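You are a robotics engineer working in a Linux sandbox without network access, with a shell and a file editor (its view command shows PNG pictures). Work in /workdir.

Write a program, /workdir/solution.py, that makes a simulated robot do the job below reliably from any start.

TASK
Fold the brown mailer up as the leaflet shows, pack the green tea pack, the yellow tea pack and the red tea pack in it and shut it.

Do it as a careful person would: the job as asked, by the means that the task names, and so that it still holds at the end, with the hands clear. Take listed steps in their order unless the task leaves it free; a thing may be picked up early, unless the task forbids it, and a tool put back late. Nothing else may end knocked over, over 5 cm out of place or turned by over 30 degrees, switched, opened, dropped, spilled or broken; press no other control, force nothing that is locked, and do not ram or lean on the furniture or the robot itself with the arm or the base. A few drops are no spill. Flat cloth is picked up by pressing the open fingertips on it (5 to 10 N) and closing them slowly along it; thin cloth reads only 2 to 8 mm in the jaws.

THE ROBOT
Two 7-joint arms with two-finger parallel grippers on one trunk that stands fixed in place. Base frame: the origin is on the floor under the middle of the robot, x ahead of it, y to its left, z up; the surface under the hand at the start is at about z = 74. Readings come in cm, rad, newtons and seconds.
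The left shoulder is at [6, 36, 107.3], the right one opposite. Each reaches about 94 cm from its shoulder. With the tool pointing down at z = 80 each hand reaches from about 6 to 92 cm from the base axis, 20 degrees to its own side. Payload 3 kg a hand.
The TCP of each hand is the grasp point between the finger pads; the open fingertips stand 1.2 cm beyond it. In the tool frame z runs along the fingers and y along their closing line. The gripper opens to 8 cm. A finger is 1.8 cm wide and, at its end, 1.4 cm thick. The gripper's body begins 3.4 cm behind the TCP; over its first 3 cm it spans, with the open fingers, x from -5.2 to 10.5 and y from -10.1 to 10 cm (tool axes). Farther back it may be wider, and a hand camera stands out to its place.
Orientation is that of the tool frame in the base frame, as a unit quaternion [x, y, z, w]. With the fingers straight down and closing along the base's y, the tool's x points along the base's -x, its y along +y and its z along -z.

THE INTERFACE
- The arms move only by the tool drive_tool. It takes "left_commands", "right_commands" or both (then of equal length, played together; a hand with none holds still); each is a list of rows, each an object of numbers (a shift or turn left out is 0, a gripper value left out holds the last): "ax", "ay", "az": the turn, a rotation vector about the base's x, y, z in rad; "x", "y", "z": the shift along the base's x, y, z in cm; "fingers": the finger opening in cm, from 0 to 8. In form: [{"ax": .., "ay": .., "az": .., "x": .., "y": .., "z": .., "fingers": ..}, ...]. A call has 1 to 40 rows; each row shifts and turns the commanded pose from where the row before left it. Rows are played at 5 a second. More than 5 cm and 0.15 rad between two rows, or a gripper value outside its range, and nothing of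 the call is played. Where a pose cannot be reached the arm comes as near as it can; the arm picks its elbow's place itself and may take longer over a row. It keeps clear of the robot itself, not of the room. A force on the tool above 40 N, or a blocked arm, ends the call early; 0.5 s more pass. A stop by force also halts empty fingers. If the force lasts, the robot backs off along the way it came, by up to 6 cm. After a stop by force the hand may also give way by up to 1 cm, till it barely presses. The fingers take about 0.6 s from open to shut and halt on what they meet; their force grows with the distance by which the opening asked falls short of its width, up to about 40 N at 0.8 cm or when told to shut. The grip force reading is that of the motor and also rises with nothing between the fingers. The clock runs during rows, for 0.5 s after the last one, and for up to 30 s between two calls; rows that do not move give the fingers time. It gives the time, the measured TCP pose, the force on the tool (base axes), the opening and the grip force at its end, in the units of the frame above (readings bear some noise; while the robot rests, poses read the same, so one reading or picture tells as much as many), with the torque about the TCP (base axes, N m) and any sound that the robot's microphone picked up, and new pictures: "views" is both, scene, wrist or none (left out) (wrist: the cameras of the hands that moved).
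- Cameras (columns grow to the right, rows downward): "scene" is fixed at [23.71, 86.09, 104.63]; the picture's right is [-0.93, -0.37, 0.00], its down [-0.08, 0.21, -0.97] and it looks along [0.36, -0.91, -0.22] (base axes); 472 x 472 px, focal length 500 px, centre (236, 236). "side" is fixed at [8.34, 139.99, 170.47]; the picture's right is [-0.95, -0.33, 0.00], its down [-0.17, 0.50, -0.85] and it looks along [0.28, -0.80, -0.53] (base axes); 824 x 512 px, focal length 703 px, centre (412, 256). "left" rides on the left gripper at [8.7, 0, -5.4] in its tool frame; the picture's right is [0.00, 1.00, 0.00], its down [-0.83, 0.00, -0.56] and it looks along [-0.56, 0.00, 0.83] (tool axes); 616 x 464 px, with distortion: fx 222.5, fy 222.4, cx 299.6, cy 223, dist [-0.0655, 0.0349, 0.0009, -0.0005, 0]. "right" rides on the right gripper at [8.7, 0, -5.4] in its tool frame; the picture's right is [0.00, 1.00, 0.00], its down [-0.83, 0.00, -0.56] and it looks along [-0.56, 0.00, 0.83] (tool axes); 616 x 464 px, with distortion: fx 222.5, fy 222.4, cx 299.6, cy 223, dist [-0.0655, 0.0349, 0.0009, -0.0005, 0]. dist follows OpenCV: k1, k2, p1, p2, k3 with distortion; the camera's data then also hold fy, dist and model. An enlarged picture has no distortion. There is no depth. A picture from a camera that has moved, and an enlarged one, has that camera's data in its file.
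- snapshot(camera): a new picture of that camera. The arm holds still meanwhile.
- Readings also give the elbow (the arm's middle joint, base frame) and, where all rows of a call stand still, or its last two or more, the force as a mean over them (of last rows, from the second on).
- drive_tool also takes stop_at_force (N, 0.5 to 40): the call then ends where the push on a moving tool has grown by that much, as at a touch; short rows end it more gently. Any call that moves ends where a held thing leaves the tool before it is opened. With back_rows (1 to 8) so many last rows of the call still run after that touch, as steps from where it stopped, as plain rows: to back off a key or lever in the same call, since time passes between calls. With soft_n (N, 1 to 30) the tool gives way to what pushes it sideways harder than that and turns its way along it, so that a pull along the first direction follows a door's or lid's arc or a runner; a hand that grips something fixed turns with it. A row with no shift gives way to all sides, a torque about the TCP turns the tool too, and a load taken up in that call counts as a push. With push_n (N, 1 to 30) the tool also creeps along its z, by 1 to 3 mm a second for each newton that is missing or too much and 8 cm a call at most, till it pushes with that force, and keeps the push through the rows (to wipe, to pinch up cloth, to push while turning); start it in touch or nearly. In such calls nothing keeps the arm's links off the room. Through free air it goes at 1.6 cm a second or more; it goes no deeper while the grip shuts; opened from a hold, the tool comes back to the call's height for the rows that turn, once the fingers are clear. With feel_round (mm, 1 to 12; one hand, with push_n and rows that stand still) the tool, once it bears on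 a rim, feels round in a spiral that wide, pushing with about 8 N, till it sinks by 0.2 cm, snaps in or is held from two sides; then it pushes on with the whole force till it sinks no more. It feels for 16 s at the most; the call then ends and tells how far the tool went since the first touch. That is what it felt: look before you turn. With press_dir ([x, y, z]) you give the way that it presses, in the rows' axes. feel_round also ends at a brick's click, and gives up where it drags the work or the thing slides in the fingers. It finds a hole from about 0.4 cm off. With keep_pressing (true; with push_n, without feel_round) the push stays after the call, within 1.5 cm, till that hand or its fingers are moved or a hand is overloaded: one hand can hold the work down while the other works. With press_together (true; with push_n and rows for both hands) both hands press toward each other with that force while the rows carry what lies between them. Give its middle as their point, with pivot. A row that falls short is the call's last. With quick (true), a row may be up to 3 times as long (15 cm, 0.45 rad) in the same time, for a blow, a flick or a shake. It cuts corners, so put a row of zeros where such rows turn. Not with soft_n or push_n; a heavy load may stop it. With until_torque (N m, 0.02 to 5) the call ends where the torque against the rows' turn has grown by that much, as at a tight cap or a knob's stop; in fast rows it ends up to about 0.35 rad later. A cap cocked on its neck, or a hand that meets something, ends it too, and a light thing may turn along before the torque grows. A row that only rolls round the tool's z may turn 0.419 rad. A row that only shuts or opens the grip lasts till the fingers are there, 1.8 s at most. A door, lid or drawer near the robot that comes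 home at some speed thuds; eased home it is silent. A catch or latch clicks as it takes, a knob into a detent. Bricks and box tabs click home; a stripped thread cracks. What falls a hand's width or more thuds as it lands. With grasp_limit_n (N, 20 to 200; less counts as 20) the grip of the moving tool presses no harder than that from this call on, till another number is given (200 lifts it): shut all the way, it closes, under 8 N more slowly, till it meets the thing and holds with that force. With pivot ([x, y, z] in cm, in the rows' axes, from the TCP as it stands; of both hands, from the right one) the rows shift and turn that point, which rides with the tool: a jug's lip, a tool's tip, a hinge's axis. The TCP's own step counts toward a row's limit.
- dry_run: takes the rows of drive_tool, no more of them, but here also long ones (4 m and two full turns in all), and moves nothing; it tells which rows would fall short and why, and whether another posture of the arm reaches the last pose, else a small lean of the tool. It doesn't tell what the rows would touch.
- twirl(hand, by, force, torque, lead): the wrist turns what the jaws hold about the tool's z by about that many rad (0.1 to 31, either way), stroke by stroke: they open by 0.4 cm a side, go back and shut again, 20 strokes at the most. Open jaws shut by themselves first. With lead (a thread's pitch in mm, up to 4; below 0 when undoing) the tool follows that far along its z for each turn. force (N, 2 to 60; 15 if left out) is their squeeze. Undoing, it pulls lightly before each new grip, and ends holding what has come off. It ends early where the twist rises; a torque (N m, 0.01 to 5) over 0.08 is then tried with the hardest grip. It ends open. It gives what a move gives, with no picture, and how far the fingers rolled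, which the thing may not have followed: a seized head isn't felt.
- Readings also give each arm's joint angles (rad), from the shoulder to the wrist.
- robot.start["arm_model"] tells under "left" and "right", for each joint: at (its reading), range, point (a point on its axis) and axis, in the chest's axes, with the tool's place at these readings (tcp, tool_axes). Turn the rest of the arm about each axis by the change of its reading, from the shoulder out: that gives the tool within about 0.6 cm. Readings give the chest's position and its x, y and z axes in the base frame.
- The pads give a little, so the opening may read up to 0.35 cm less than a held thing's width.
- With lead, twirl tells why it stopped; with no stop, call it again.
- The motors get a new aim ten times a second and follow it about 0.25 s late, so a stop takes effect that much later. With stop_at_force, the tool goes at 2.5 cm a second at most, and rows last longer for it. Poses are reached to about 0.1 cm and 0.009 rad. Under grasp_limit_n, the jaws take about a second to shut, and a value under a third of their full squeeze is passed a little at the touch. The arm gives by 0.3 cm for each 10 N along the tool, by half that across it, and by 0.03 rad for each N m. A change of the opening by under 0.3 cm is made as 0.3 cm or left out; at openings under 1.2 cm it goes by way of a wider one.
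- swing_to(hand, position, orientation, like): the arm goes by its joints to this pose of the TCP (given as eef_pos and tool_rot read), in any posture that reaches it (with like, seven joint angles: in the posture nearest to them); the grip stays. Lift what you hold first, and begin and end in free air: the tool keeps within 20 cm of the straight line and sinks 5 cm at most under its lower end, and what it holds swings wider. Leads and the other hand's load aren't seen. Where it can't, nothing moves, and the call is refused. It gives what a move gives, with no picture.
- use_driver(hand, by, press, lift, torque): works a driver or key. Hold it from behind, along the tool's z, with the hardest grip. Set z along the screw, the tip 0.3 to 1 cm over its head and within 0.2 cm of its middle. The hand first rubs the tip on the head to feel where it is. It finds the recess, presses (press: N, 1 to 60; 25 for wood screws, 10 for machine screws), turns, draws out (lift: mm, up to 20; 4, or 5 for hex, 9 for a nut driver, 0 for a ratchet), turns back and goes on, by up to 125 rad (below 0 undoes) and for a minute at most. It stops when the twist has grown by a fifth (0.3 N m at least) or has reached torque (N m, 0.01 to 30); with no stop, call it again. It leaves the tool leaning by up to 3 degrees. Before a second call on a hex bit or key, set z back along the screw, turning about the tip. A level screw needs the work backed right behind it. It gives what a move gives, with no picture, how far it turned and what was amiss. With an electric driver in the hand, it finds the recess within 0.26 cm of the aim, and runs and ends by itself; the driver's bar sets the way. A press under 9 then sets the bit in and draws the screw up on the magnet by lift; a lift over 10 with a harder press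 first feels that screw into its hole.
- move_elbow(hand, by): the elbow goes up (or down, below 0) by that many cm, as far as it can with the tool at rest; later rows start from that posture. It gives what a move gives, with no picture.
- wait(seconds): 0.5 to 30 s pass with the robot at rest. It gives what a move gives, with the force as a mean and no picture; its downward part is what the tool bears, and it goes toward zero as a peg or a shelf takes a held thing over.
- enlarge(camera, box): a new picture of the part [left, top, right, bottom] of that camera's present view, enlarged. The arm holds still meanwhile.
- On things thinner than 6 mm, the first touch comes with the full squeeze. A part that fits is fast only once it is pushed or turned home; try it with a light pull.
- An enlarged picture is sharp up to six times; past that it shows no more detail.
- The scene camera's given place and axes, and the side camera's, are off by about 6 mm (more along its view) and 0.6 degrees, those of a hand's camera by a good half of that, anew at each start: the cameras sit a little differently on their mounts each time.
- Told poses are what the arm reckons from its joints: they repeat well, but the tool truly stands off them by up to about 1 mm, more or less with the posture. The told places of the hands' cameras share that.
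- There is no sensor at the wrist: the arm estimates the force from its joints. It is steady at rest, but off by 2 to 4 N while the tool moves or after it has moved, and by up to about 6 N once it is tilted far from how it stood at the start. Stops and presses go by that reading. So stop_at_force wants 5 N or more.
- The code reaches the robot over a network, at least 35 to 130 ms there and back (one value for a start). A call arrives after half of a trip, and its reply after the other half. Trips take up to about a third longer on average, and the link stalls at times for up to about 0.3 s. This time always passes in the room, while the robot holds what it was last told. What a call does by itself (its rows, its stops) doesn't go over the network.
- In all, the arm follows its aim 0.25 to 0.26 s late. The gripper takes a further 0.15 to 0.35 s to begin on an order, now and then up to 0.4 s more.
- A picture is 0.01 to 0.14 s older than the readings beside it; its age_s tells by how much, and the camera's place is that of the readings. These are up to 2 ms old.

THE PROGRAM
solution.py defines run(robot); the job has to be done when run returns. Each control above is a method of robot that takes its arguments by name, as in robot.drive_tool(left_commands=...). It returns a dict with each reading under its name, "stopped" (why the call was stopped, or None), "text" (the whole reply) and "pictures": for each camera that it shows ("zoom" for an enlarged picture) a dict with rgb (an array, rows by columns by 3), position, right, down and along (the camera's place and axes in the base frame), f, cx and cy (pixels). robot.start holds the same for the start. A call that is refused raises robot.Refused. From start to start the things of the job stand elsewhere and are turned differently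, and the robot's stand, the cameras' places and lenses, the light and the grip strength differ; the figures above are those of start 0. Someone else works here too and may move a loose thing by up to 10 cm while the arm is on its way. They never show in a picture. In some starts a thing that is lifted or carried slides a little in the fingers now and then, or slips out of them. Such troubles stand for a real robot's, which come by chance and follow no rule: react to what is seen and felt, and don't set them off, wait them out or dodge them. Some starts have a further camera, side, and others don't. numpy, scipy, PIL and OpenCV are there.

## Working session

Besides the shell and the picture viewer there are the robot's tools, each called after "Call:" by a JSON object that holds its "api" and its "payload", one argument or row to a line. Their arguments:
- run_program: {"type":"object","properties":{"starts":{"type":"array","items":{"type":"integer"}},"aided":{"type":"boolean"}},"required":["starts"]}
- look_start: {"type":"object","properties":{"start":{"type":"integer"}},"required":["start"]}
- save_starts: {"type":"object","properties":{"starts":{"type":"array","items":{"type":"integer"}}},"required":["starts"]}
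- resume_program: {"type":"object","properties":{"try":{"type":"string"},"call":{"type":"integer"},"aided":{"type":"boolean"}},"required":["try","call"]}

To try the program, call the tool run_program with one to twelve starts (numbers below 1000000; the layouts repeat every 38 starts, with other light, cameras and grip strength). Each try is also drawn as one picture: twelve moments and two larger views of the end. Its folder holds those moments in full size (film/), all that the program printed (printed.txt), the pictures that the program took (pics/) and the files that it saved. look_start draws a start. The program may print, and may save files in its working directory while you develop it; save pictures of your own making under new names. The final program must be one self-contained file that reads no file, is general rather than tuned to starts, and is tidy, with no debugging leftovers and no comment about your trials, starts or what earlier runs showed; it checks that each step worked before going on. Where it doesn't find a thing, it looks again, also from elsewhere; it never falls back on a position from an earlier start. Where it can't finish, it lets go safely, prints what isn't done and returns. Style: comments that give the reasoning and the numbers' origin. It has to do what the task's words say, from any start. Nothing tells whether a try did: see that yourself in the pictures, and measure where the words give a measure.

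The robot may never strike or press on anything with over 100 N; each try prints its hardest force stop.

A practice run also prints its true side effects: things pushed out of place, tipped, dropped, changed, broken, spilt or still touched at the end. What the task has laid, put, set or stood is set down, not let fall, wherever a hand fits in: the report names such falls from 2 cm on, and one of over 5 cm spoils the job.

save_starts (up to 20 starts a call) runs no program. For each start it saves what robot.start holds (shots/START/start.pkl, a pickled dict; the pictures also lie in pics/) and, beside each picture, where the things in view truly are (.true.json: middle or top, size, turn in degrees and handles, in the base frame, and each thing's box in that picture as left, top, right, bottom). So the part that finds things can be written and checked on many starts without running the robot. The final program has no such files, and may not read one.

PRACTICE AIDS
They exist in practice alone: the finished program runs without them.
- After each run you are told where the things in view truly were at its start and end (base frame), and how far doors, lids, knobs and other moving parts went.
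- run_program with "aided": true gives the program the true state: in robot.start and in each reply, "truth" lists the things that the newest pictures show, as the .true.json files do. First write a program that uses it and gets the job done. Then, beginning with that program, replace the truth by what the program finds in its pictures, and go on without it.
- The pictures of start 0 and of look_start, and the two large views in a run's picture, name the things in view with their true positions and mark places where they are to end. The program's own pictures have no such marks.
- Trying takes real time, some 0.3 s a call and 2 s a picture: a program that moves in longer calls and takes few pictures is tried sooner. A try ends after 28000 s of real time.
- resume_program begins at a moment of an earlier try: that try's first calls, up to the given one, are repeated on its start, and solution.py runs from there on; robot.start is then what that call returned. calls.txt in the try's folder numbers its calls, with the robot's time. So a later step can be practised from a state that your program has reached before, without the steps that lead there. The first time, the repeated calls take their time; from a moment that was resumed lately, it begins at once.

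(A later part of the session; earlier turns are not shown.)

```bash
cd /workdir; cat > summ.py <<'E'
import json,pickle,os
for s in range(38):
    T={}
    for c in ['left','side','right','scene']:
        p=f'shots/{s}/pics/000_{c}.true.json'
        if not os.path.exists(p): continue
        for t in json.load(open(p))['things']: T[t['name']]=t
    st=pickle.load(open(f'shots/{s}/start.pkl','rb'))
    m=T['brown mailer']
    print(s, m['centre'],m['size'],m['yaw'],T['brown mailer inside']['size'], [ (n[0],T[n]['centre'][:2],T[n]['yaw']) for n in ['green tea pack','yellow tea pack','red tea pack'] if n in T], T['green tea pack']['size'], len(T), list(st['pictures'].keys())[3:], st['left_eef_pos'], st['right_eef_pos'],st['chest position'],[n for n in T if 'mailer' not in n and 'tea' not in n])
E
python3 summ.py
python3 -c "
from PIL import Image
ims=[Image.open(f'/workdir/shots/{s}/pics/000_side.png').resize((618,384)) for s in range(12)]
W=Image.new('RGB',(618*3,384*4))
for i,im in enumerate(ims): W.paste(im,(618*(i%3),384*(i//3)))
W.save('/workdir/m1.png')
"
```

```text
0 [56.0, -0.2, 74.1] [19.6, 11.8, 0.3] -36.0 [15.2, 9.1] [('g', [53.7, 36.0], 163.0), ('y', [65.0, -27.3], -21.0), ('r', [50.8, -28.4], 60.0)] [4.0, 7.6, 3.0] 16 ['side'] [48.99, 17.03, 100.92] [54.51, -31.45, 99.53] [-0.01, 0.0, 107.29] []
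1 [47.0, -4.7, 74.1] [19.6, 11.8, 0.3] -88.0 [15.2, 9.1] [('g', [62.0, 18.1], -130.0), ('y', [37.3, -37.8], -11.0), ('r', [64.0, -23.4], 84.0)] [4.0, 7.6, 3.0] 16 ['side'] [62.71, 12.66, 98.9] [41.56, -30.31, 97.61] [-0.01, 0.01, 107.29] []
2 [57.8, -6.8, 74.1] [19.6, 11.8, 0.3] -73.0 [15.2, 9.1] [('g', [75.3, 31.0], -166.0), ('y', [55.8, -36.3], -166.0), ('r', [66.4, -42.2], -144.0)] [4.0, 7.6, 3.0] 16 ['side'] [51.18, 8.79, 97.24] [49.19, -32.36, 105.91] [0.0, -0.01, 107.3] []
3 [47.5, 0.8, 74.1] [19.6, 11.8, 0.3] -92.0 [15.2, 9.1] [('g', [53.7, 28.7], -91.0), ('y', [42.1, -27.5], 102.0), ('r', [55.7, -27.3], -172.0)] [4.0, 7.6, 3.0] 16 ['side'] [60.82, 21.12, 98.37] [55.22, -23.59, 102.08] [0.01, 0.02, 107.3] []
4 [59.9, 8.0, 74.1] [19.6, 11.8, 0.3] 1.0 [15.2, 9.1] [('g', [45.6, 41.2], -51.0), ('y', [48.0, -24.5], 66.0), ('r', [41.0, -8.4], -149.0)] [4.0, 7.6, 3.0] 16 ['side'] [56.59, 36.94, 99.39] [56.2, -11.92, 98.21] [0.01, 0.0, 107.32] []
5 [60.8, 0.4, 74.1] [19.6, 11.8, 0.3] 155.0 [15.2, 9.1] [('g', [57.0, 33.6], -130.0), ('y', [59.2, -33.1], 65.0), ('r', [70.7, -33.6], 85.0)] [4.0, 7.6, 3.0] 16 ['side'] [51.95, 18.89, 102.67] [58.92, -27.25, 104.89] [0.01, -0.0, 107.27] []
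6 [49.6, 1.2, 74.1] [19.6, 11.8, 0.3] -103.0 [15.2, 9.1] [('g', [72.7, 20.3], -153.0), ('y', [58.1, -29.8], 71.0), ('r', [75.8, -21.0], -172.0)] [4.0, 7.6, 3.0] 16 ['side'] [63.12, 28.05, 101.82] [51.29, -27.37, 101.75] [-0.01, 0.01, 107.3] []
7 [56.6, 20.5, 74.1] [19.6, 11.8, 0.3] -152.0 [15.2, 9.1] [('g', [63.1, 47.7], 19.0), ('y', [50.9, -13.9], -92.0), ('r', [69.1, -12.7], 8.0)] [4.0, 7.6, 3.0] 16 ['side'] [49.71, 37.85, 107.36] [67.36, -17.08, 105.51] [-0.0, -0.01, 107.29] ['leaflet']
8 [42.9, 9.9, 74.1] [19.6, 11.8, 0.3] -97.0 [15.2, 9.1] [('g', [60.4, 31.0], 45.0), ('y', [54.0, -22.5], -46.0), ('r', [41.6, -20.5], 53.0)] [4.0, 7.6, 3.0] 16 ['side'] [49.54, 19.49, 107.56] [59.76, -15.71, 100.02] [-0.0, -0.01, 107.29] []
9 [64.7, 7.1, 74.1] [19.6, 11.8, 0.3] 121.0 [15.2, 9.1] [('g', [68.8, 31.9], 54.0), ('y', [52.2, -28.6], 71.0), ('r', [69.4, -22.2], -167.0)] [4.0, 7.6, 3.0] 16 ['side'] [62.13, 30.51, 101.94] [50.66, -16.18, 104.0] [-0.01, -0.01, 107.29] []
10 [59.4, -14.4, 74.1] [19.6, 11.8, 0.3] -26.0 [15.2, 9.1] [('g', [60.5, 32.2], -113.0), ('y', [50.3, -33.0], -146.0), ('r', [53.3, -49.2], 131.0)] [4.0, 7.6, 3.0] 16 ['side'] [40.59, 6.08, 106.46] [43.45, -34.56, 100.77] [-0.0, -0.0, 107.29] []
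11 [58.1, 1.6, 74.1] [19.6, 11.8, 0.3] 131.0 [15.2, 9.1] [('g', [70.6, 41.5], -73.0), ('y', [61.9, -24.0], 62.0), ('r', [85.5, -19.9], -111.0)] [4.0, 7.6, 3.0] 16 ['side'] [63.48, 27.85, 100.09] [65.68, -22.36, 97.39] [-0.01, -0.01, 107.3] []
12 [61.3, 7.0, 74.1] [19.6, 11.8, 0.3] -63.0 [15.2, 9.1] [('g', [80.7, 35.6], 84.0), ('y', [56.1, -28.1], 88.0), ('r', [57.0, -21.4], 88.0)] [4.0, 7.6, 3.0] 16 ['side'] [49.24, 18.48, 103.19] [56.26, -18.91, 98.65] [0.02, 0.0, 107.29] []
13 [58.1, -1.9, 74.1] [19.6, 11.8, 0.3] -85.0 [15.2, 9.1] [('g', [57.3, 26.9], 72.0), ('y', [66.4, -37.0], 53.0), ('r', [78.6, -23.9], 179.0)] [4.0, 7.6, 3.0] 16 ['side'] [50.15, 16.97, 102.67] [48.63, -26.52, 97.22] [-0.0, -0.0, 107.3] []
14 [48.5, 5.3, 74.1] [19.6, 11.8, 0.3] -79.0 [15.2, 9.1] [('g', [55.4, 38.1], 157.0), ('y', [67.5, -29.4], -40.0), ('r', [49.3, -30.8], -65.0)] [4.0, 7.6, 3.0] 16 ['side'] [61.11, 31.09, 101.25] [57.87, -32.02, 105.53] [-0.0, -0.01, 107.31] []
15 [47.0, -11.9, 74.1] [19.6, 11.8, 0.3] -61.0 [15.2, 9.1] [('g', [62.5, 20.8], -22.0), ('y', [49.7, -44.4], 116.0), ('r', [64.1, -38.6], 160.0)] [4.0, 7.6, 3.0] 16 ['side'] [57.83, 2.21, 103.17] [42.46, -35.89, 102.19] [0.01, 0.01, 107.29] []
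16 [58.0, -5.7, 74.1] [19.6, 11.8, 0.3] 42.0 [15.2, 9.1] [('g', [60.2, 28.7], -18.0), ('y', [47.9, -35.2], 132.0), ('r', [61.1, -38.3], 17.0)] [4.0, 7.6, 3.0] 16 ['side'] [67.64, 13.95, 106.93] [53.68, -42.15, 104.11] [0.0, -0.0, 107.29] []
17 [50.2, 6.8, 74.1] [19.6, 11.8, 0.3] -86.0 [15.2, 9.1] [('g', [48.0, 37.8], -171.0), ('y', [64.1, -25.7], 89.0), ('r', [67.5, -16.0], -171.0)] [4.0, 7.6, 3.0] 16 ['side'] [53.97, 22.0, 102.59] [62.65, -25.6, 102.68] [-0.01, 0.0, 107.3] []
18 [55.4, -2.9, 74.1] [19.6, 11.8, 0.3] -88.0 [15.2, 9.1] [('g', [71.9, 24.2], -17.0), ('y', [80.5, -32.2], 80.0), ('r', [70.2, -40.5], 92.0)] [4.0, 7.6, 3.0] 16 ['side'] [49.52, 17.07, 97.78] [60.84, -30.41, 98.62] [0.0, 0.01, 107.29] []
19 [55.9, 17.3, 74.1] [19.6, 11.8, 0.3] -164.0 [15.2, 9.1] [('g', [57.4, 39.3], 122.0), ('y', [64.3, -35.4], 2.0), ('r', [51.2, -23.9], 66.0)] [4.0, 7.6, 3.0] 16 ['side'] [59.24, 34.35, 103.05] [61.38, -24.84, 106.32] [0.0, -0.01, 107.31] []
20 [55.3, 1.6, 74.1] [19.6, 11.8, 0.3] -79.0 [15.2, 9.1] [('g', [69.2, 38.8], 112.0), ('y', [62.2, -33.7], 123.0), ('r', [49.3, -26.9], -174.0)] [4.0, 7.6, 3.0] 16 ['side'] [61.49, 18.58, 102.6] [60.65, -26.4, 102.86] [-0.0, -0.0, 107.31] []
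21 [50.9, 2.2, 74.1] [19.6, 11.8, 0.3] -85.0 [15.2, 9.1] [('g', [63.6, 34.4], 176.0), ('y', [56.8, -32.9], 111.0), ('r', [71.9, -18.0], -33.0)] [4.0, 7.6, 3.0] 16 ['side'] [62.62, 22.74, 104.1] [53.32, -30.89, 103.4] [-0.0, -0.01, 107.3] []
22 [51.4, -3.3, 74.1] [19.6, 11.8, 0.3] -96.0 [15.2, 9.1] [('g', [74.6, 15.4], 50.0), ('y', [62.4, -28.5], 13.0), ('r', [72.8, -30.9], -13.0)] [4.0, 7.6, 3.0] 16 ['side'] [58.8, 15.96, 100.01] [56.04, -38.8, 102.84] [-0.02, 0.01, 107.31] []
23 [54.0, 4.5, 74.1] [19.6, 11.8, 0.3] -132.0 [15.2, 9.1] [('g', [58.3, 32.3], 11.0), ('y', [55.8, -24.0], -166.0), ('r', [65.9, -26.9], -118.0)] [4.0, 7.6, 3.0] 16 ['side'] [63.59, 25.56, 104.66] [48.08, -24.26, 103.03] [0.02, -0.02, 107.31] []
24 [56.9, -5.8, 74.1] [19.6, 11.8, 0.3] -62.0 [15.2, 9.1] [('g', [61.7, 24.4], 136.0), ('y', [52.8, -44.8], 75.0), ('r', [56.9, -33.5], -172.0)] [4.0, 7.6, 3.0] 16 ['side'] [66.37, 16.92, 104.14] [42.45, -34.18, 99.06] [0.01, 0.0, 107.29] []
25 [67.9, 4.2, 74.1] [19.6, 11.8, 0.3] 43.0 [15.2, 9.1] [('g', [77.0, 38.4], 80.0), ('y', [74.7, -24.5], -57.0), ('r', [65.8, -36.4], -91.0)] [4.0, 7.6, 3.0] 16 ['side'] [49.27, 22.86, 100.85] [60.78, -27.81, 98.61] [0.0, -0.01, 107.29] []
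26 [59.0, -10.0, 74.1] [19.6, 11.8, 0.3] -91.0 [15.2, 9.1] [('g', [79.3, 19.6], -99.0), ('y', [70.9, -37.1], 90.0), ('r', [87.6, -27.3], 176.0)] [4.0, 7.6, 3.0] 16 ['side'] [53.02, 10.77, 98.5] [42.61, -33.88, 104.42] [-0.01, -0.01, 107.3] []
27 [53.3, 11.5, 74.1] [19.6, 11.8, 0.3] -120.0 [15.2, 9.1] [('g', [46.9, 40.8], 48.0), ('y', [58.0, -15.5], 157.0), ('r', [75.4, -13.7], 70.0)] [4.0, 7.6, 3.0] 16 ['side'] [55.57, 27.41, 100.45] [58.96, -15.31, 99.74] [0.01, -0.01, 107.31] []
28 [60.8, 5.2, 74.1] [19.6, 11.8, 0.3] -23.0 [15.2, 9.1] [('g', [64.0, 42.8], -75.0), ('y', [48.9, -16.6], 147.0), ('r', [58.1, -25.2], -94.0)] [4.0, 7.6, 3.0] 16 ['side'] [58.86, 29.25, 108.14] [48.65, -17.52, 106.03] [-0.01, 0.0, 107.31] []
29 [60.2, 1.4, 74.1] [19.6, 11.8, 0.3] 112.0 [15.2, 9.1] [('g', [56.0, 33.4], 146.0), ('y', [59.1, -28.7], 154.0), ('r', [44.0, -25.8], -179.0)] [4.0, 7.6, 3.0] 16 ['side'] [60.75, 27.11, 103.86] [55.68, -27.63, 100.29] [0.0, 0.0, 107.3] []
30 [44.1, 17.7, 74.1] [19.6, 11.8, 0.3] -100.0 [15.2, 9.1] [('g', [57.4, 42.4], -64.0), ('y', [50.2, -15.5], -40.0), ('r', [61.0, -26.8], 16.0)] [4.0, 7.6, 3.0] 16 ['side'] [50.52, 35.11, 102.82] [66.31, -10.93, 104.02] [-0.02, 0.0, 107.3] ['leaflet']
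31 [62.2, -10.1, 74.1] [19.6, 11.8, 0.3] 31.0 [15.2, 9.1] [('g', [68.6, 20.5], 34.0), ('y', [53.5, -46.6], 134.0), ('r', [82.6, -34.3], -22.0)] [4.0, 7.6, 3.0] 16 ['side'] [47.92, 7.91, 98.58] [41.67, -36.45, 103.72] [0.01, 0.0, 107.3] []
32 [56.7, 4.8, 74.1] [19.6, 11.8, 0.3] -106.0 [15.2, 9.1] [('g', [77.6, 32.8], 120.0), ('y', [74.7, -24.7], -169.0), ('r', [64.4, -22.8], -86.0)] [4.0, 7.6, 3.0] 16 ['side'] [52.77, 17.98, 104.28] [46.82, -25.04, 102.78] [-0.0, -0.01, 107.32] []
33 [61.2, 8.3, 74.1] [19.6, 11.8, 0.3] -178.0 [15.2, 9.1] [('g', [58.9, 29.3], -27.0), ('y', [64.0, -27.9], 12.0), ('r', [49.2, -21.9], 12.0)] [4.0, 7.6, 3.0] 16 ['side'] [47.99, 23.29, 102.47] [46.42, -23.05, 102.38] [-0.01, -0.01, 107.3] []
34 [62.2, 1.7, 74.1] [19.6, 11.8, 0.3] -171.0 [15.2, 9.1] [('g', [70.6, 45.8], -132.0), ('y', [51.0, -31.5], 20.0), ('r', [76.9, -33.6], 56.0)] [4.0, 7.6, 3.0] 16 ['side'] [57.99, 21.22, 101.08] [53.34, -22.53, 103.34] [0.01, 0.01, 107.31] []
35 [63.3, -0.2, 74.1] [19.6, 11.8, 0.3] 64.0 [15.2, 9.1] [('g', [71.4, 32.2], -125.0), ('y', [71.7, -26.7], 35.0), ('r', [50.9, -27.7], 128.0)] [4.0, 7.6, 3.0] 16 ['side'] [57.48, 21.06, 99.12] [51.58, -20.94, 99.4] [0.0, -0.02, 107.31] []
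36 [62.9, -0.9, 74.1] [19.6, 11.8, 0.3] -33.0 [15.2, 9.1] [('g', [46.9, 22.6], -153.0), ('y', [56.6, -28.3], -94.0), ('r', [48.4, -25.6], 8.0)] [4.0, 7.6, 3.0] 16 ['side'] [48.42, 17.38, 98.25] [54.35, -36.42, 107.25] [-0.0, -0.01, 107.3] []
37 [50.9, 3.3, 74.1] [19.6, 11.8, 0.3] -103.0 [15.2, 9.1] [('g', [61.3, 31.0], -158.0), ('y', [42.2, -29.5], 114.0), ('r', [59.2, -21.1], 106.0)] [4.0, 7.6, 3.0] 16 ['side'] [63.62, 19.6, 103.47] [51.23, -26.34, 103.28] [0.0, 0.01, 107.31] []
```

View /workdir/m1.png

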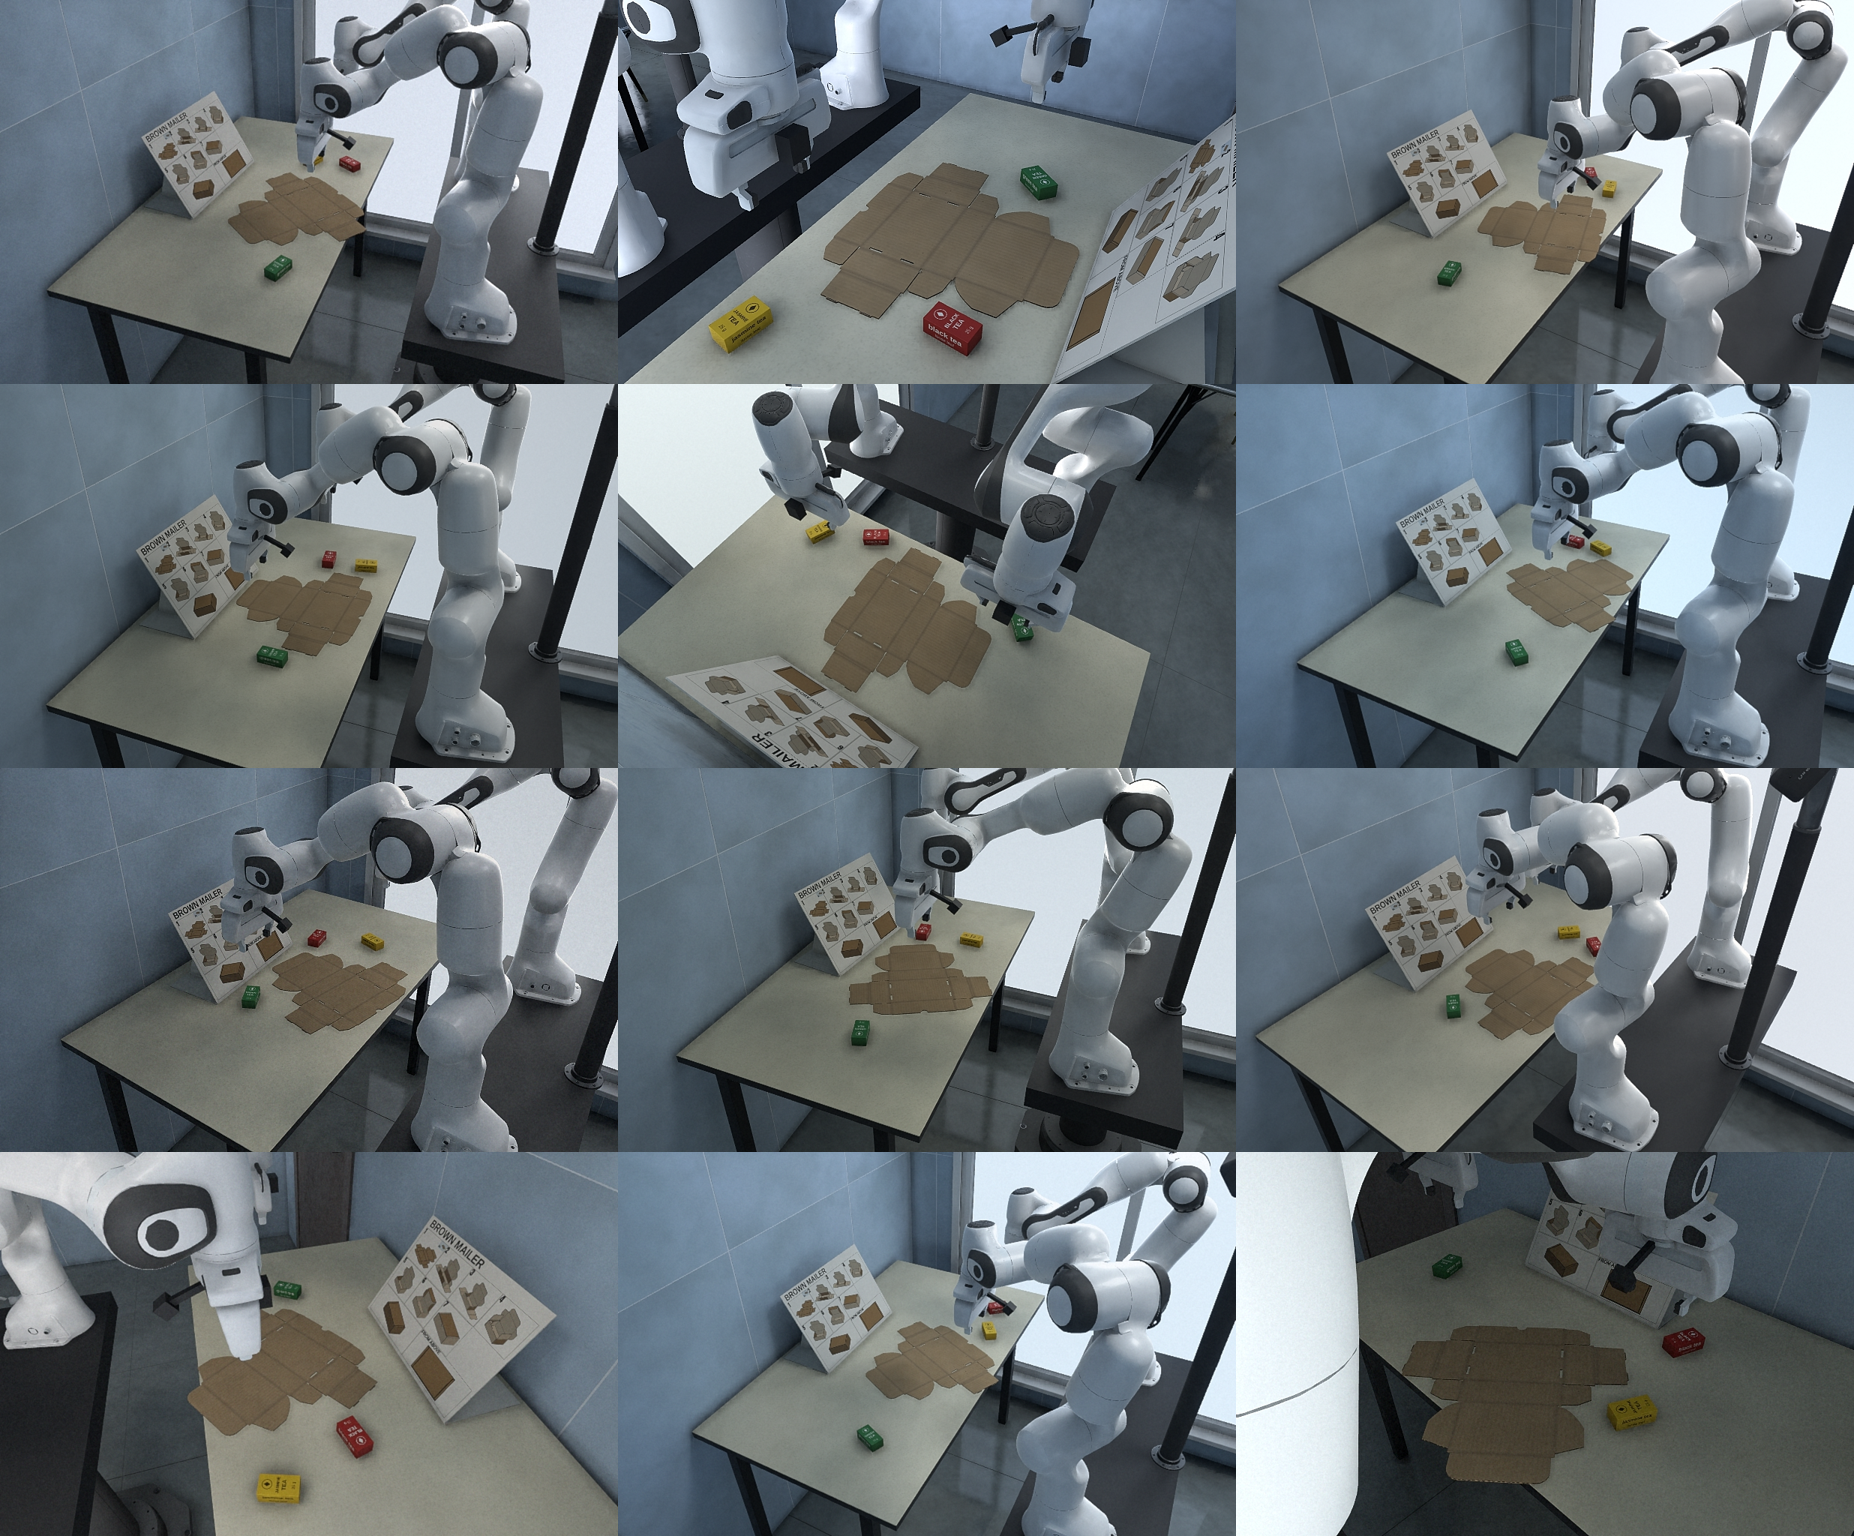

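```bash
cd /workdir; cat > solution.py <<'E'
import numpy as np
from PIL import Image
def run(robot):
    r=robot.enlarge(camera="side", box=[180,110,350,280])
    print(r["text"]); print({k:v for k,v in r["pictures"]["zoom"].items() if k!='rgb'}, r["pictures"]["zoom"]["rgb"].shape)
    r=robot.drive_tool(right_commands=[{"x":1,"y":0,"z":0.8,"ay":-0.1}]*9, left_commands=[{"x":0,"y":1.5,"z":1.5}]*9)
    r=robot.drive_tool(right_commands=[{"x":0,"y":3,"z":0.0}]*8,views="wrist")
    print(r["text"])
    r=robot.enlarge(camera="right", box=[200,50,450,300])
    r=robot.drive_tool(right_commands=[{"x":0,"y":0,"z":0.0,"ay":0.1}]*4,views="wrist")
    r=robot.drive_tool(right_commands=[{"x":0,"y":0,"z":0.0,"ay":0.1}]*5,views="wrist")
    print(r["text"])
    r=robot.enlarge(camera="right", box=[200,20,450,270])
E
```

```text
(no output)
```

Call:
{"api": "run_program", "payload": {
  "starts": [0],
  "aided": true
}}

```text
start 0: the program ran to its end; ended at 9 s after 7 calls; force stops 0; side effects: none; picture: runs/003_start0/film.png
truly, at the start (base frame, cm): brown mailer middle [56.0, -0.2, 74.1], turned -36.0 degrees; green tea pack middle [53.7, 36.0, 75.5], turned 163.0 degrees; brown mailer inside top [56.2, 0.1, 74.3], turned -36.0 degrees; yellow tea pack middle [65.0, -27.3, 75.5], turned -21.0 degrees; red tea pack middle [50.8, -28.4, 75.5], turned 60.0 degrees; brown mailer left back ear middle [51.3, 14.0, 74.1], turned to 0.0 degrees (shut 90.0, open 0.0); brown mailer left lid wing middle [57.6, 20.4, 74.1], turned to 0.0 degrees (shut 90.0, open 0.0); brown mailer left wall top middle [43.1, 9.3, 74.1], turned to 0.0 degrees (shut 90.0, open 0.0); brown mailer left outer wall middle [45.7, 7.4, 74.1], turned to -0.0 degrees (shut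 90.0, open 0.0); brown mailer left inner wall middle [40.5, 11.1, 74.1], turned to 0.0 degrees (shut 90.0, open 0.0); brown mailer back wall middle [61.2, 6.9, 74.1], turned to -0.0 degrees (shut 90.0, open 0.0); brown mailer right front ear middle [60.6, -14.3, 74.1], turned to -0.0 degrees (shut 90.0, open 0.0); brown mailer lid middle [66.3, 13.9, 74.1], turned to -0.0 degrees (shut 90.0, open 0.0); brown mailer left front ear middle [41.1, 0.0, 74.1], turned to -0.0 degrees (shut 90.0, open 0.0); brown mailer tuck flap middle [71.2, 20.5, 74.1], turned to -0.0 degrees (shut 90.0, open 0.0); brown mailer front wall middle [50.8, -7.3, 74.1], turned to 0.0 degrees (shut 90.0, open 0.0)
truly, at the end (base frame, cm): brown mailer middle [56.0, -0.2, 74.1], turned -36.0 degrees; green tea pack middle [53.7, 36.0, 75.5], turned 163.0 degrees; brown mailer inside top [56.2, 0.1, 74.3], turned -36.0 degrees; yellow tea pack middle [65.0, -27.3, 75.5], turned -21.0 degrees; red tea pack middle [50.8, -28.4, 75.5], turned 60.0 degrees; brown mailer right outer wall middle [66.3, -7.7, 74.1], turned to -0.0 degrees (shut 90.0, open 0.0); brown mailer right wall top middle [68.9, -9.6, 74.1], turned to 0.0 degrees (shut 90.0, open 0.0); brown mailer right front ear middle [60.6, -14.3, 74.1], turned to -0.0 degrees (shut 90.0, open 0.0); brown mailer right inner wall middle [71.4, -11.5, 74.1], turned to 0.0 degrees (shut 90.0, open 0.0); brown mailer right back ear middle [70.9, -0.4, 74.1], turned to 0.0 degrees (shut 90.0, open 0.0); brown mailer front wall middle [50.8, -7.3, 74.1], turned to 0.0 degrees (shut 90.0, open 0.0); brown mailer back wall middle [61.2, 6.9, 74.1], turned to -0.0 degrees (shut 90.0, open 0.0); brown mailer right lid wing middle [75.1, 7.6, 74.1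], turned to 0.0 degrees (shut 90.0, open 0.0); brown mailer lid middle [66.3, 13.9, 74.1], turned to -0.0 degrees (shut 90.0, open 0.0); brown mailer left outer wall middle [45.7, 7.4, 74.1], turned to -0.0 degrees (shut 90.0, open 0.0); brown mailer left front ear middle [41.1, 0.0, 74.1], turned to -0.0 degrees (shut 90.0, open 0.0)
truly, parts that move: brown mailer left back ear turns from 90 (shut) to 0 (open) degrees: 0 at the start, 0 to 0 on the way, 0 at the end; brown mailer left lid wing turns from 90 (shut) to 0 (open) degrees: 0 at the start, 0 to 0 on the way, 0 at the end; brown mailer left wall top turns from 90 (shut) to 0 (open) degrees: 0 at the start, 0 to 0 on the way, 0 at the end; brown mailer left outer wall turns from 90 (shut) to 0 (open) degrees: -0 at the start, -0 to -0 on the way, -0 at the end; brown mailer left inner wall turns from 90 (shut) to 0 (open) degrees: 0 at the start, 0 to 0 on the way, 0 at the end; brown mailer back wall turns from 90 (shut) to 0 (open) degrees: -0 at the start, -0 to -0 on the way, -0 at the end; brown mailer right front ear turns from 90 (shut) to 0 (open) degrees: -0 at the start, -0 to -0 on the way, -0 at the end; brown mailer lid turns from 90 (shut) to 0 (open) degrees: -0 at the start, -0 to -0 on the way, -0 at the end
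3.01 times; it has an f, cx and cy of its own
{'position': array([  8.34, 139.99, 170.47]), 'right': array([-0.9454, -0.3258,  0.    ]), 'down': array([-0.1719,  0.4989, -0.8494]), 'along': array([ 0.2767, -0.8031, -0.5277]), 'f': 2118.3, 'cx': 854.7, 'cy': 439.7, 'age_s': 0.083} (512, 824, 3)
t: 5.4
left_eef_pos: [49.03, 30.52, 114.45]
left_tool_rot: [0.001, 1.0, 0.001, 0.0]
left_wrist_force: [1.0, -0.9, -1.2]
left_torque: [0.34, 0.14, 0.01]
left_opening: 8.0
left_finger_force: 0.0
left_joint angles: [0.19, -0.393, -0.056, 2.29, -0.024, 1.243, 0.145]
left_elbow: [1.7, 37.29, 139.59]
right_eef_pos: [63.51, -7.45, 106.7]
right_tool_rot: [0.0, 0.901, -0.001, 0.434]
right_wrist_force: [-0.9, 0.6, -0.5]
right_torque: [0.03, -0.14, 0.18]
right_opening: 8.0
right_finger_force: 0.1
right_joint angles: [-1.299, -0.553, 1.772, 2.29, 0.237, -0.023, 0.485]
right_elbow: [8.88, -16.5, 133.31]
right joints allow a turn about the tool's z of: [2.269, -5.236]
chest position: [-0.01, -0.02, 107.29]
chest axes: [[1.0, 0.0, 0.0], [0.0, 1.0, 0.0002], [0.0, -0.0002, 1.0]]
t: 8.7
left_eef_pos: [48.99, 30.51, 114.47]
left_tool_rot: [0.001, 1.0, 0.001, 0.001]
left_wrist_force: [0.9, -0.3, 0.0]
left_torque: [0.25, 0.09, 0.01]
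left_opening: 8.0
left_finger_force: 0.0
left_joint angles: [0.192, -0.394, -0.056, 2.292, -0.024, 1.243, 0.147]
left_elbow: [1.59, 37.29, 139.62]
right_eef_pos: [63.47, -7.44, 106.72]
right_tool_rot: [-0.002, 1.0, 0.001, -0.001]
right_wrist_force: [0.1, 1.4, -0.1]
right_torque: [-0.08, 0.12, 0.25]
right_opening: 8.0
right_finger_force: 0.0
right_joint angles: [-1.831, -0.485, 2.121, 1.676, 0.436, 1.232, 0.185]
right_elbow: [17.59, -19.92, 133.3]
right joints allow a turn about the tool's z of: [2.094, -4.014]
chest position: [-0.02, -0.01, 107.29]
chest axes: [[1.0, 0.0, 0.0001], [0.0, 1.0, 0.0001], [-0.0001, -0.0001, 1.0]]
```

```bash
cd /workdir; ls -R runs/003_start0; cat runs/003_start0/calls.txt
```

```text
runs/003_start0:
calls.txt
film
film.png
pics
printed.txt
solution.py

runs/003_start0/film:
00_0s.png
01_0s.png
02_0s.png
03_5s.png
04_5s.png
05_5s.png
06_5s.png
07_5s.png
08_5s.png
09_9s.png
10_9s.png
11_9s.png

runs/003_start0/pics:
000_left.json
000_left.png
000_right.json
000_right.png
000_scene.json
000_scene.png
000_side.json
000_side.png
001_zoom.json
001_zoom.png
003_right.json
003_right.png
005_zoom.json
005_zoom.png
006_right.json
006_right.png
007_right.json
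007_right.png
008_zoom.json
008_zoom.png
1 0.1 s enlarge
2 3.3 s drive_tool
3 5.4 s drive_tool
4 5.5 s enlarge
5 7.1 s drive_tool
6 8.7 s drive_tool
7 8.7 s enlarge
```

View /workdir/runs/003_start0/film.png

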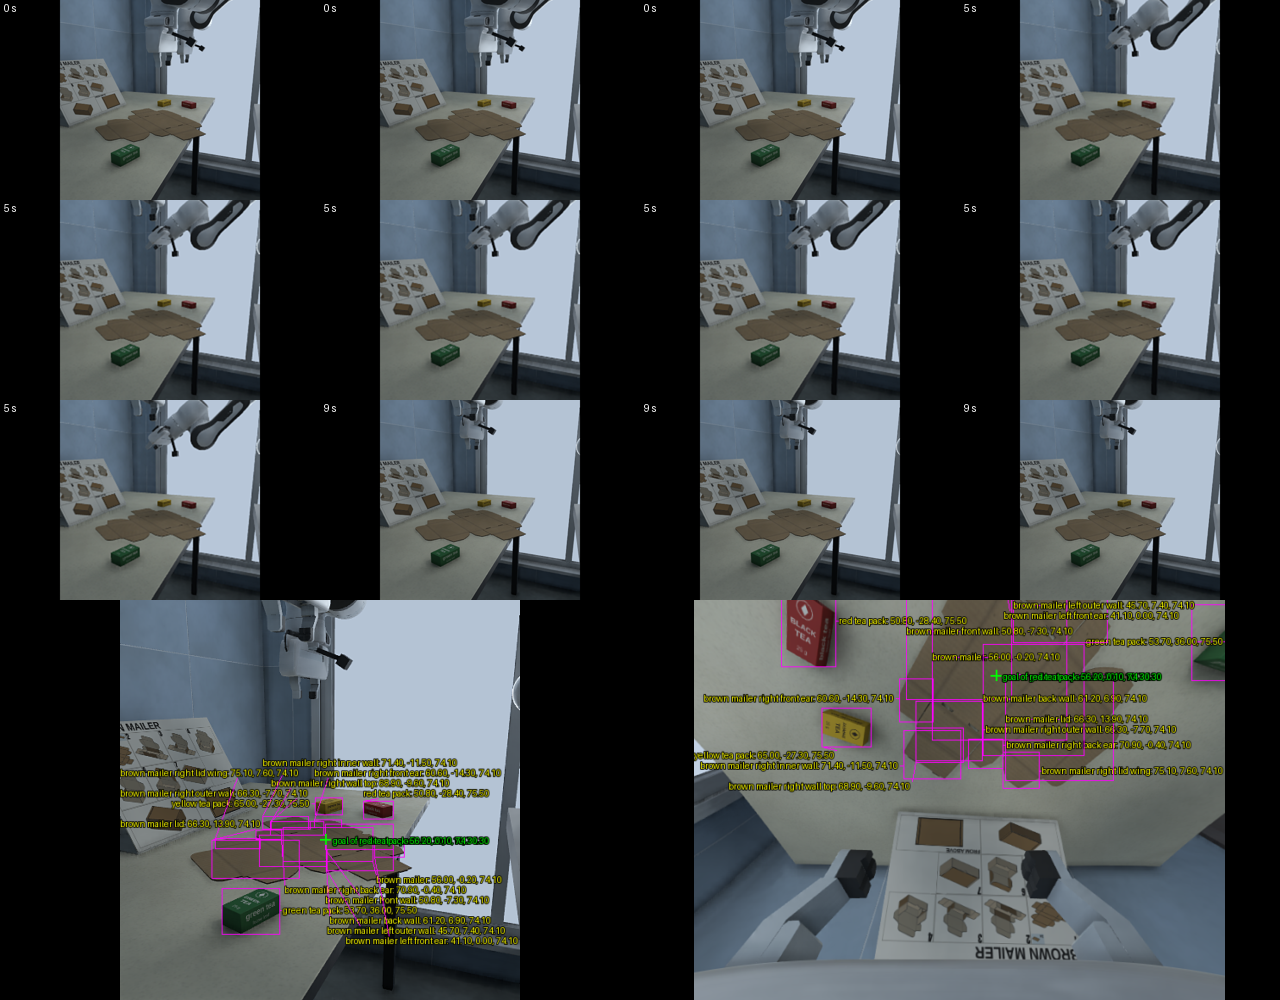

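```bash
cd /workdir; python3 -c "
from PIL import Image
a=Image.open('runs/003_start0/pics/005_zoom.png').rotate(180); print(a.size)
b=Image.open('runs/003_start0/pics/003_right.png').rotate(180)
c=Image.open('runs/003_start0/pics/008_zoom.png').rotate(180)
d=Image.open('runs/003_start0/pics/001_zoom.png')
W=Image.new('RGB',(1648,1024))
for i,im in enumerate([a,b,c,d]): W.paste(im,(824*(i%2),512*(i//2)))
W.save('m1.png')
"
```

```text
(616, 462)
```

View /workdir/m1.png

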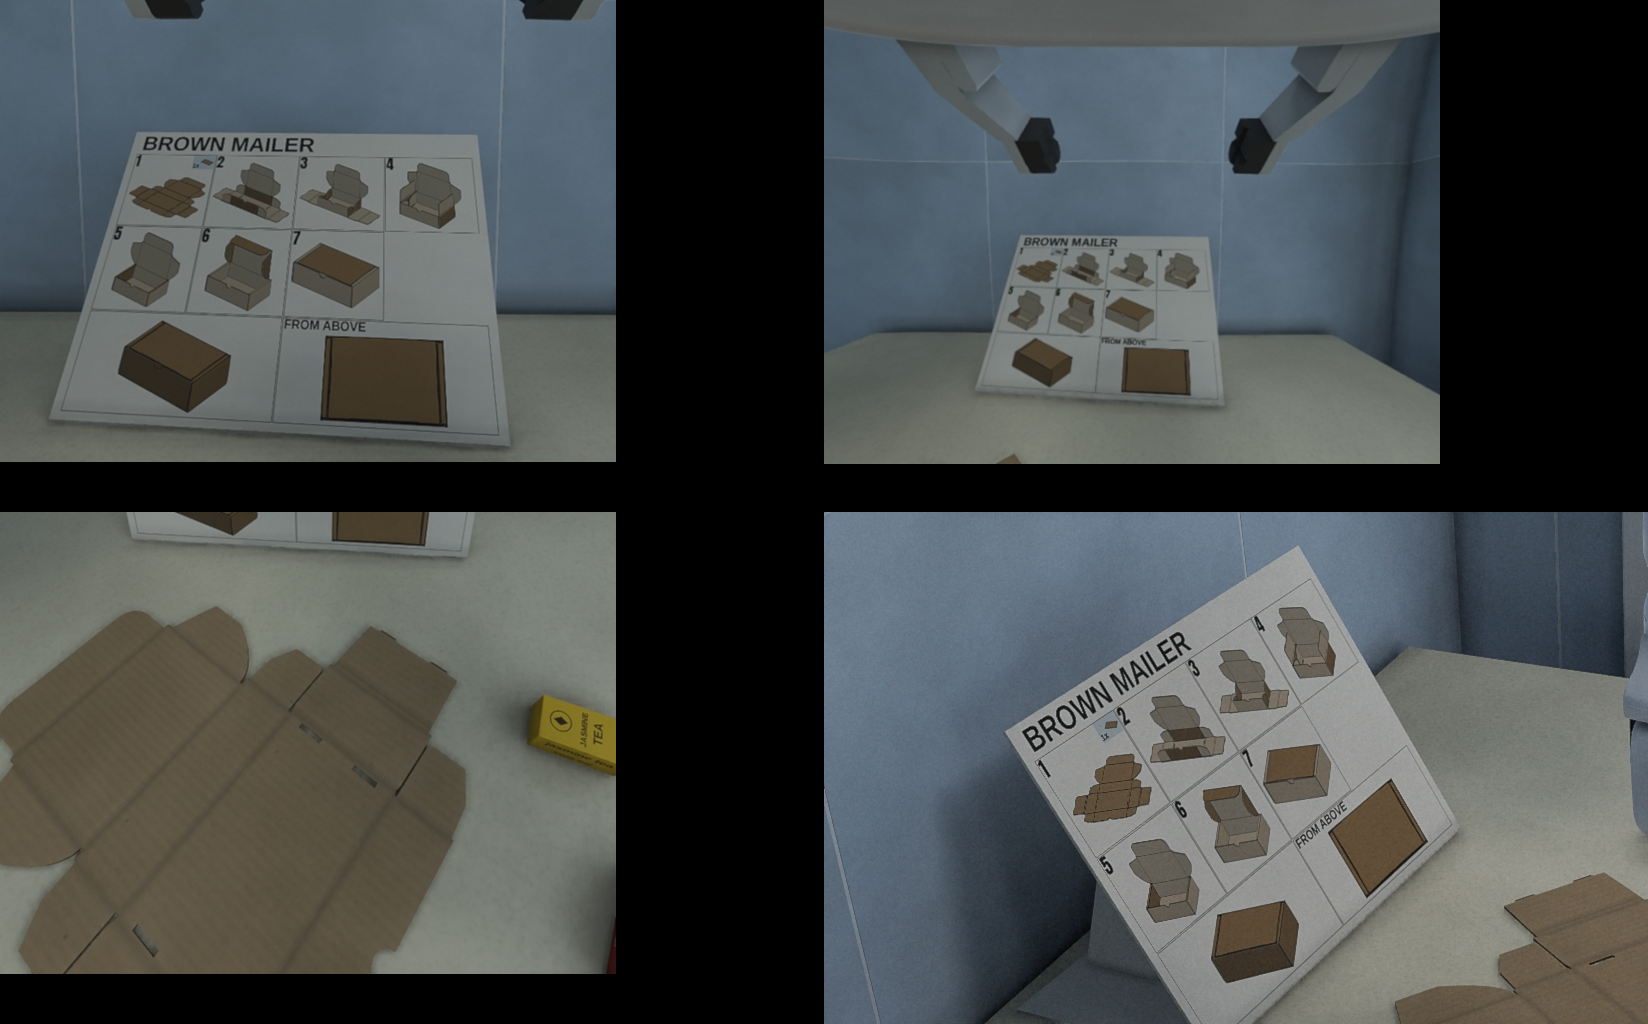

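```bash
cd /workdir; cat > solution.py <<'E'
import numpy as np
from PIL import Image
def run(robot):
    r=robot.drive_tool(right_commands=[{"x":1,"y":0,"z":0.8,"ay":-0.1}]*9, left_commands=[{"x":0,"y":2.5,"z":1.5}]*9)
    r=robot.drive_tool(right_commands=[{"x":0,"y":3,"z":0.0}]*8)
    r=robot.drive_tool(right_commands=[{"x":1.2,"y":0.8,"z":0.0,"ay":-0.02}]*8,views="wrist")
    print(r["text"])
    for b in ([170,120,290,210],[270,120,390,210],[170,190,290,280],[270,190,390,280],[170,50,290,140],[270,50,390,140]):
        r=robot.enlarge(camera="right", box=b)
    # camera straight down over the blank
    r=robot.drive_tool(right_commands=[{"x":-1.2,"y":0.2,"z":0.5,"ay":0.11}]*15,views="wrist")
    print(r["text"])
    for b in ([100,60,300,210],[300,60,500,210],[100,200,300,350],[300,200,500,350],[200,130,400,280]):
        r=robot.enlarge(camera="right", box=b)
E
```

```text
(no output)
```

Call:
{"api": "run_program", "payload": {
  "starts": [0]
}}

```text
start 0: the program ran to its end; ended at 12 s after 15 calls; force stops 0; side effects: none; picture: runs/004_start0/film.png
truly, at the start (base frame, cm): brown mailer middle [56.0, -0.2, 74.1], turned -36.0 degrees; green tea pack middle [53.7, 36.0, 75.5], turned 163.0 degrees; brown mailer inside top [56.2, 0.1, 74.3], turned -36.0 degrees; yellow tea pack middle [65.0, -27.3, 75.5], turned -21.0 degrees; red tea pack middle [50.8, -28.4, 75.5], turned 60.0 degrees; brown mailer left back ear middle [51.3, 14.0, 74.1], turned to 0.0 degrees (shut 90.0, open 0.0); brown mailer left lid wing middle [57.6, 20.4, 74.1], turned to 0.0 degrees (shut 90.0, open 0.0); brown mailer left wall top middle [43.1, 9.3, 74.1], turned to 0.0 degrees (shut 90.0, open 0.0); brown mailer left outer wall middle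 [45.7, 7.4, 74.1], turned to -0.0 degrees (shut 90.0, open 0.0); brown mailer left inner wall middle [40.5, 11.1, 74.1], turned to 0.0 degrees (shut 90.0, open 0.0); brown mailer back wall middle [61.2, 6.9, 74.1], turned to -0.0 degrees (shut 90.0, open 0.0); brown mailer right front ear middle [60.6, -14.3, 74.1], turned to -0.0 degrees (shut 90.0, open 0.0); brown mailer lid middle [66.3, 13.9, 74.1], turned to -0.0 degrees (shut 90.0, open 0.0); brown mailer left front ear middle [41.1, 0.0, 74.1], turned to -0.0 degrees (shut 90.0, open 0.0); brown mailer tuck flap middle [71.2, 20.5, 74.1], turned to -0.0 degrees (shut 90.0, open 0.0); brown mailer front wall middle [50.8, -7.3, 74.1], turned to 0.0 degrees (shut 90.0, open 0.0)
truly, at the end (base frame, cm): brown mailer middle [56.0, -0.2, 74.1], turned -36.0 degrees; green tea pack middle [53.7, 36.0, 75.5], turned 163.0 degrees; brown mailer inside top [56.2, 0.1, 74.3], turned -36.0 degrees; yellow tea pack middle [65.0, -27.3, 75.5], turned -21.0 degrees; red tea pack middle [50.8, -28.4, 75.5], turned 60.0 degrees; brown mailer back wall middle [61.2, 6.9, 74.1], turned to -0.0 degrees (shut 90.0, open 0.0); brown mailer front wall middle [50.8, -7.3, 74.1], turned to 0.0 degrees (shut 90.0, open 0.0); brown mailer left outer wall middle [45.7, 7.4, 74.1], turned to -0.0 degrees (shut 90.0, open 0.0); brown mailer left back ear middle [51.3, 14.0, 74.1], turned to 0.0 degrees (shut 90.0, open 0.0); brown mailer left wall top middle [43.1, 9.3, 74.1], turned to 0.0 degrees (shut 90.0, open 0.0); brown mailer left front ear middle [41.1, 0.0, 74.1], turned to -0.0 degrees (shut 90.0, open 0.0); brown mailer right outer wall middle [66.3, -7.7, 74.1], turned to -0.0 degrees (shut 90.0, open 0.0); brown mailer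 right back ear middle [70.9, -0.4, 74.1], turned to 0.0 degrees (shut 90.0, open 0.0); brown mailer lid middle [66.3, 13.9, 74.1], turned to -0.0 degrees (shut 90.0, open 0.0); brown mailer right front ear middle [60.6, -14.3, 74.1], turned to -0.0 degrees (shut 90.0, open 0.0); brown mailer left inner wall middle [40.5, 11.1, 74.1], turned to 0.0 degrees (shut 90.0, open 0.0)
truly, parts that move: brown mailer left back ear turns from 90 (shut) to 0 (open) degrees: 0 at the start, 0 to 0 on the way, 0 at the end; brown mailer left lid wing turns from 90 (shut) to 0 (open) degrees: 0 at the start, 0 to 0 on the way, 0 at the end; brown mailer left wall top turns from 90 (shut) to 0 (open) degrees: 0 at the start, 0 to 0 on the way, 0 at the end; brown mailer left outer wall turns from 90 (shut) to 0 (open) degrees: -0 at the start, -0 to -0 on the way, -0 at the end; brown mailer left inner wall turns from 90 (shut) to 0 (open) degrees: 0 at the start, 0 to 0 on the way, 0 at the end; brown mailer back wall turns from 90 (shut) to 0 (open) degrees: -0 at the start, -0 to -0 on the way, -0 at the end; brown mailer right front ear turns from 90 (shut) to 0 (open) degrees: -0 at the start, -0 to -0 on the way, -0 at the end; brown mailer lid turns from 90 (shut) to 0 (open) degrees: -0 at the start, -0 to -0 on the way, -0 at the end
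t: 7.5
left_eef_pos: [48.95, 39.53, 114.4]
left_tool_rot: [0.001, 1.0, 0.001, 0.0]
left_wrist_force: [0.4, 0.8, -0.1]
left_torque: [0.31, 0.1, 0.05]
left_opening: 8.0
left_finger_force: 0.1
left_joint angles: [0.108, -0.407, -0.166, 2.297, -0.07, 1.246, -0.023]
left_elbow: [1.2, 37.89, 139.5]
right_eef_pos: [73.13, -0.98, 106.78]
right_tool_rot: [0.0, 0.863, -0.001, 0.504]
right_wrist_force: [-1.7, 0.3, 1.2]
right_torque: [0.04, -0.01, 0.13]
right_opening: 8.0
right_finger_force: 0.2
right_joint angles: [-1.669, -0.82, 2.028, 1.89, 0.246, -0.044, 0.616]
right_elbow: [15.9, -11.2, 126.21]
right joints allow a turn about the tool's z of: [2.269, -5.411]
chest position: [-0.02, 0.0, 107.29]
chest axes: [[1.0, 0.0, 0.0001], [0.0, 1.0, 0.0], [-0.0001, 0.0, 1.0]]
t: 11.8
left_eef_pos: [48.98, 39.54, 114.39]
left_tool_rot: [0.001, 1.0, 0.0, 0.0]
left_wrist_force: [0.8, -0.2, -1.1]
left_torque: [0.25, 0.07, -0.02]
left_opening: 8.0
left_finger_force: 0.0
left_joint angles: [0.108, -0.407, -0.166, 2.297, -0.07, 1.246, -0.023]
left_elbow: [1.2, 37.89, 139.5]
right_eef_pos: [55.12, 1.97, 114.23]
right_tool_rot: [0.002, 0.958, 0.0, -0.288]
right_wrist_force: [2.0, 1.7, -0.4]
right_torque: [-0.16, 0.12, 0.33]
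right_opening: 8.0
right_finger_force: 0.0
right_joint angles: [-2.208, -0.723, 2.414, 0.944, 0.696, 2.152, 0.443]
right_elbow: [25.63, -18.81, 126.9]
right joints allow a turn about the tool's z of: [1.745, -4.189]
chest position: [0.0, 0.01, 107.29]
chest axes: [[1.0, 0.0, -0.0001], [0.0, 1.0, -0.0001], [0.0001, 0.0001, 1.0]]
```

```bash
cd /workdir; ls runs/004_start0/pics; cat > mont.py <<'E'
import sys
from PIL import Image, ImageDraw
def mont(paths,out,cols=3,rot=False,scale=1.0,label=True):
    ims=[Image.open(p).convert('RGB') if isinstance(p,str) else Image.fromarray(p) for p in paths]
    if rot: ims=[i.rotate(180) for i in ims]
    if scale!=1: ims=[i.resize((int(i.width*scale),int(i.height*scale)),Image.LANCZOS) for i in ims]
    w=max(i.width for i in ims);h=max(i.height for i in ims)
    W=Image.new('RGB',(w*cols,h*((len(ims)+cols-1)//cols)))
    d=ImageDraw.Draw(W)
    for k,im in enumerate(ims):
        W.paste(im,(w*(k%cols),h*(k//cols)))
        if label and isinstance(paths[k],str): d.text((w*(k%cols)+3,h*(k//cols)+3),paths[k].split('/')[-1],fill=(255,255,0))
    W.save(out)
if __name__=='__main__':
    mont(sys.argv[4:],sys.argv[1],int(sys.argv[2]),scale=float(sys.argv[3]))
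E
python3 -c "
from mont import *
import glob
z=sorted(glob.glob('runs/004_start0/pics/*zoom.png'))
mont(z[:4][::-1],'m1.png',2,True)
mont(z[6:]+sorted(glob.glob('runs/004_start0/pics/*right.png'))[-1:],'m2.png',3,False)
"
```

```text
000_left.json
000_left.png
000_right.json
000_right.png
000_scene.json
000_scene.png
000_side.json
000_side.png
004_right.json
004_right.png
005_zoom.json
005_zoom.png
006_zoom.json
006_zoom.png
007_zoom.json
007_zoom.png
008_zoom.json
008_zoom.png
009_zoom.json
009_zoom.png
010_zoom.json
010_zoom.png
011_right.json
011_right.png
013_zoom.json
013_zoom.png
014_zoom.json
014_zoom.png
015_zoom.json
015_zoom.png
016_zoom.json
016_zoom.png
017_zoom.json
017_zoom.png
```

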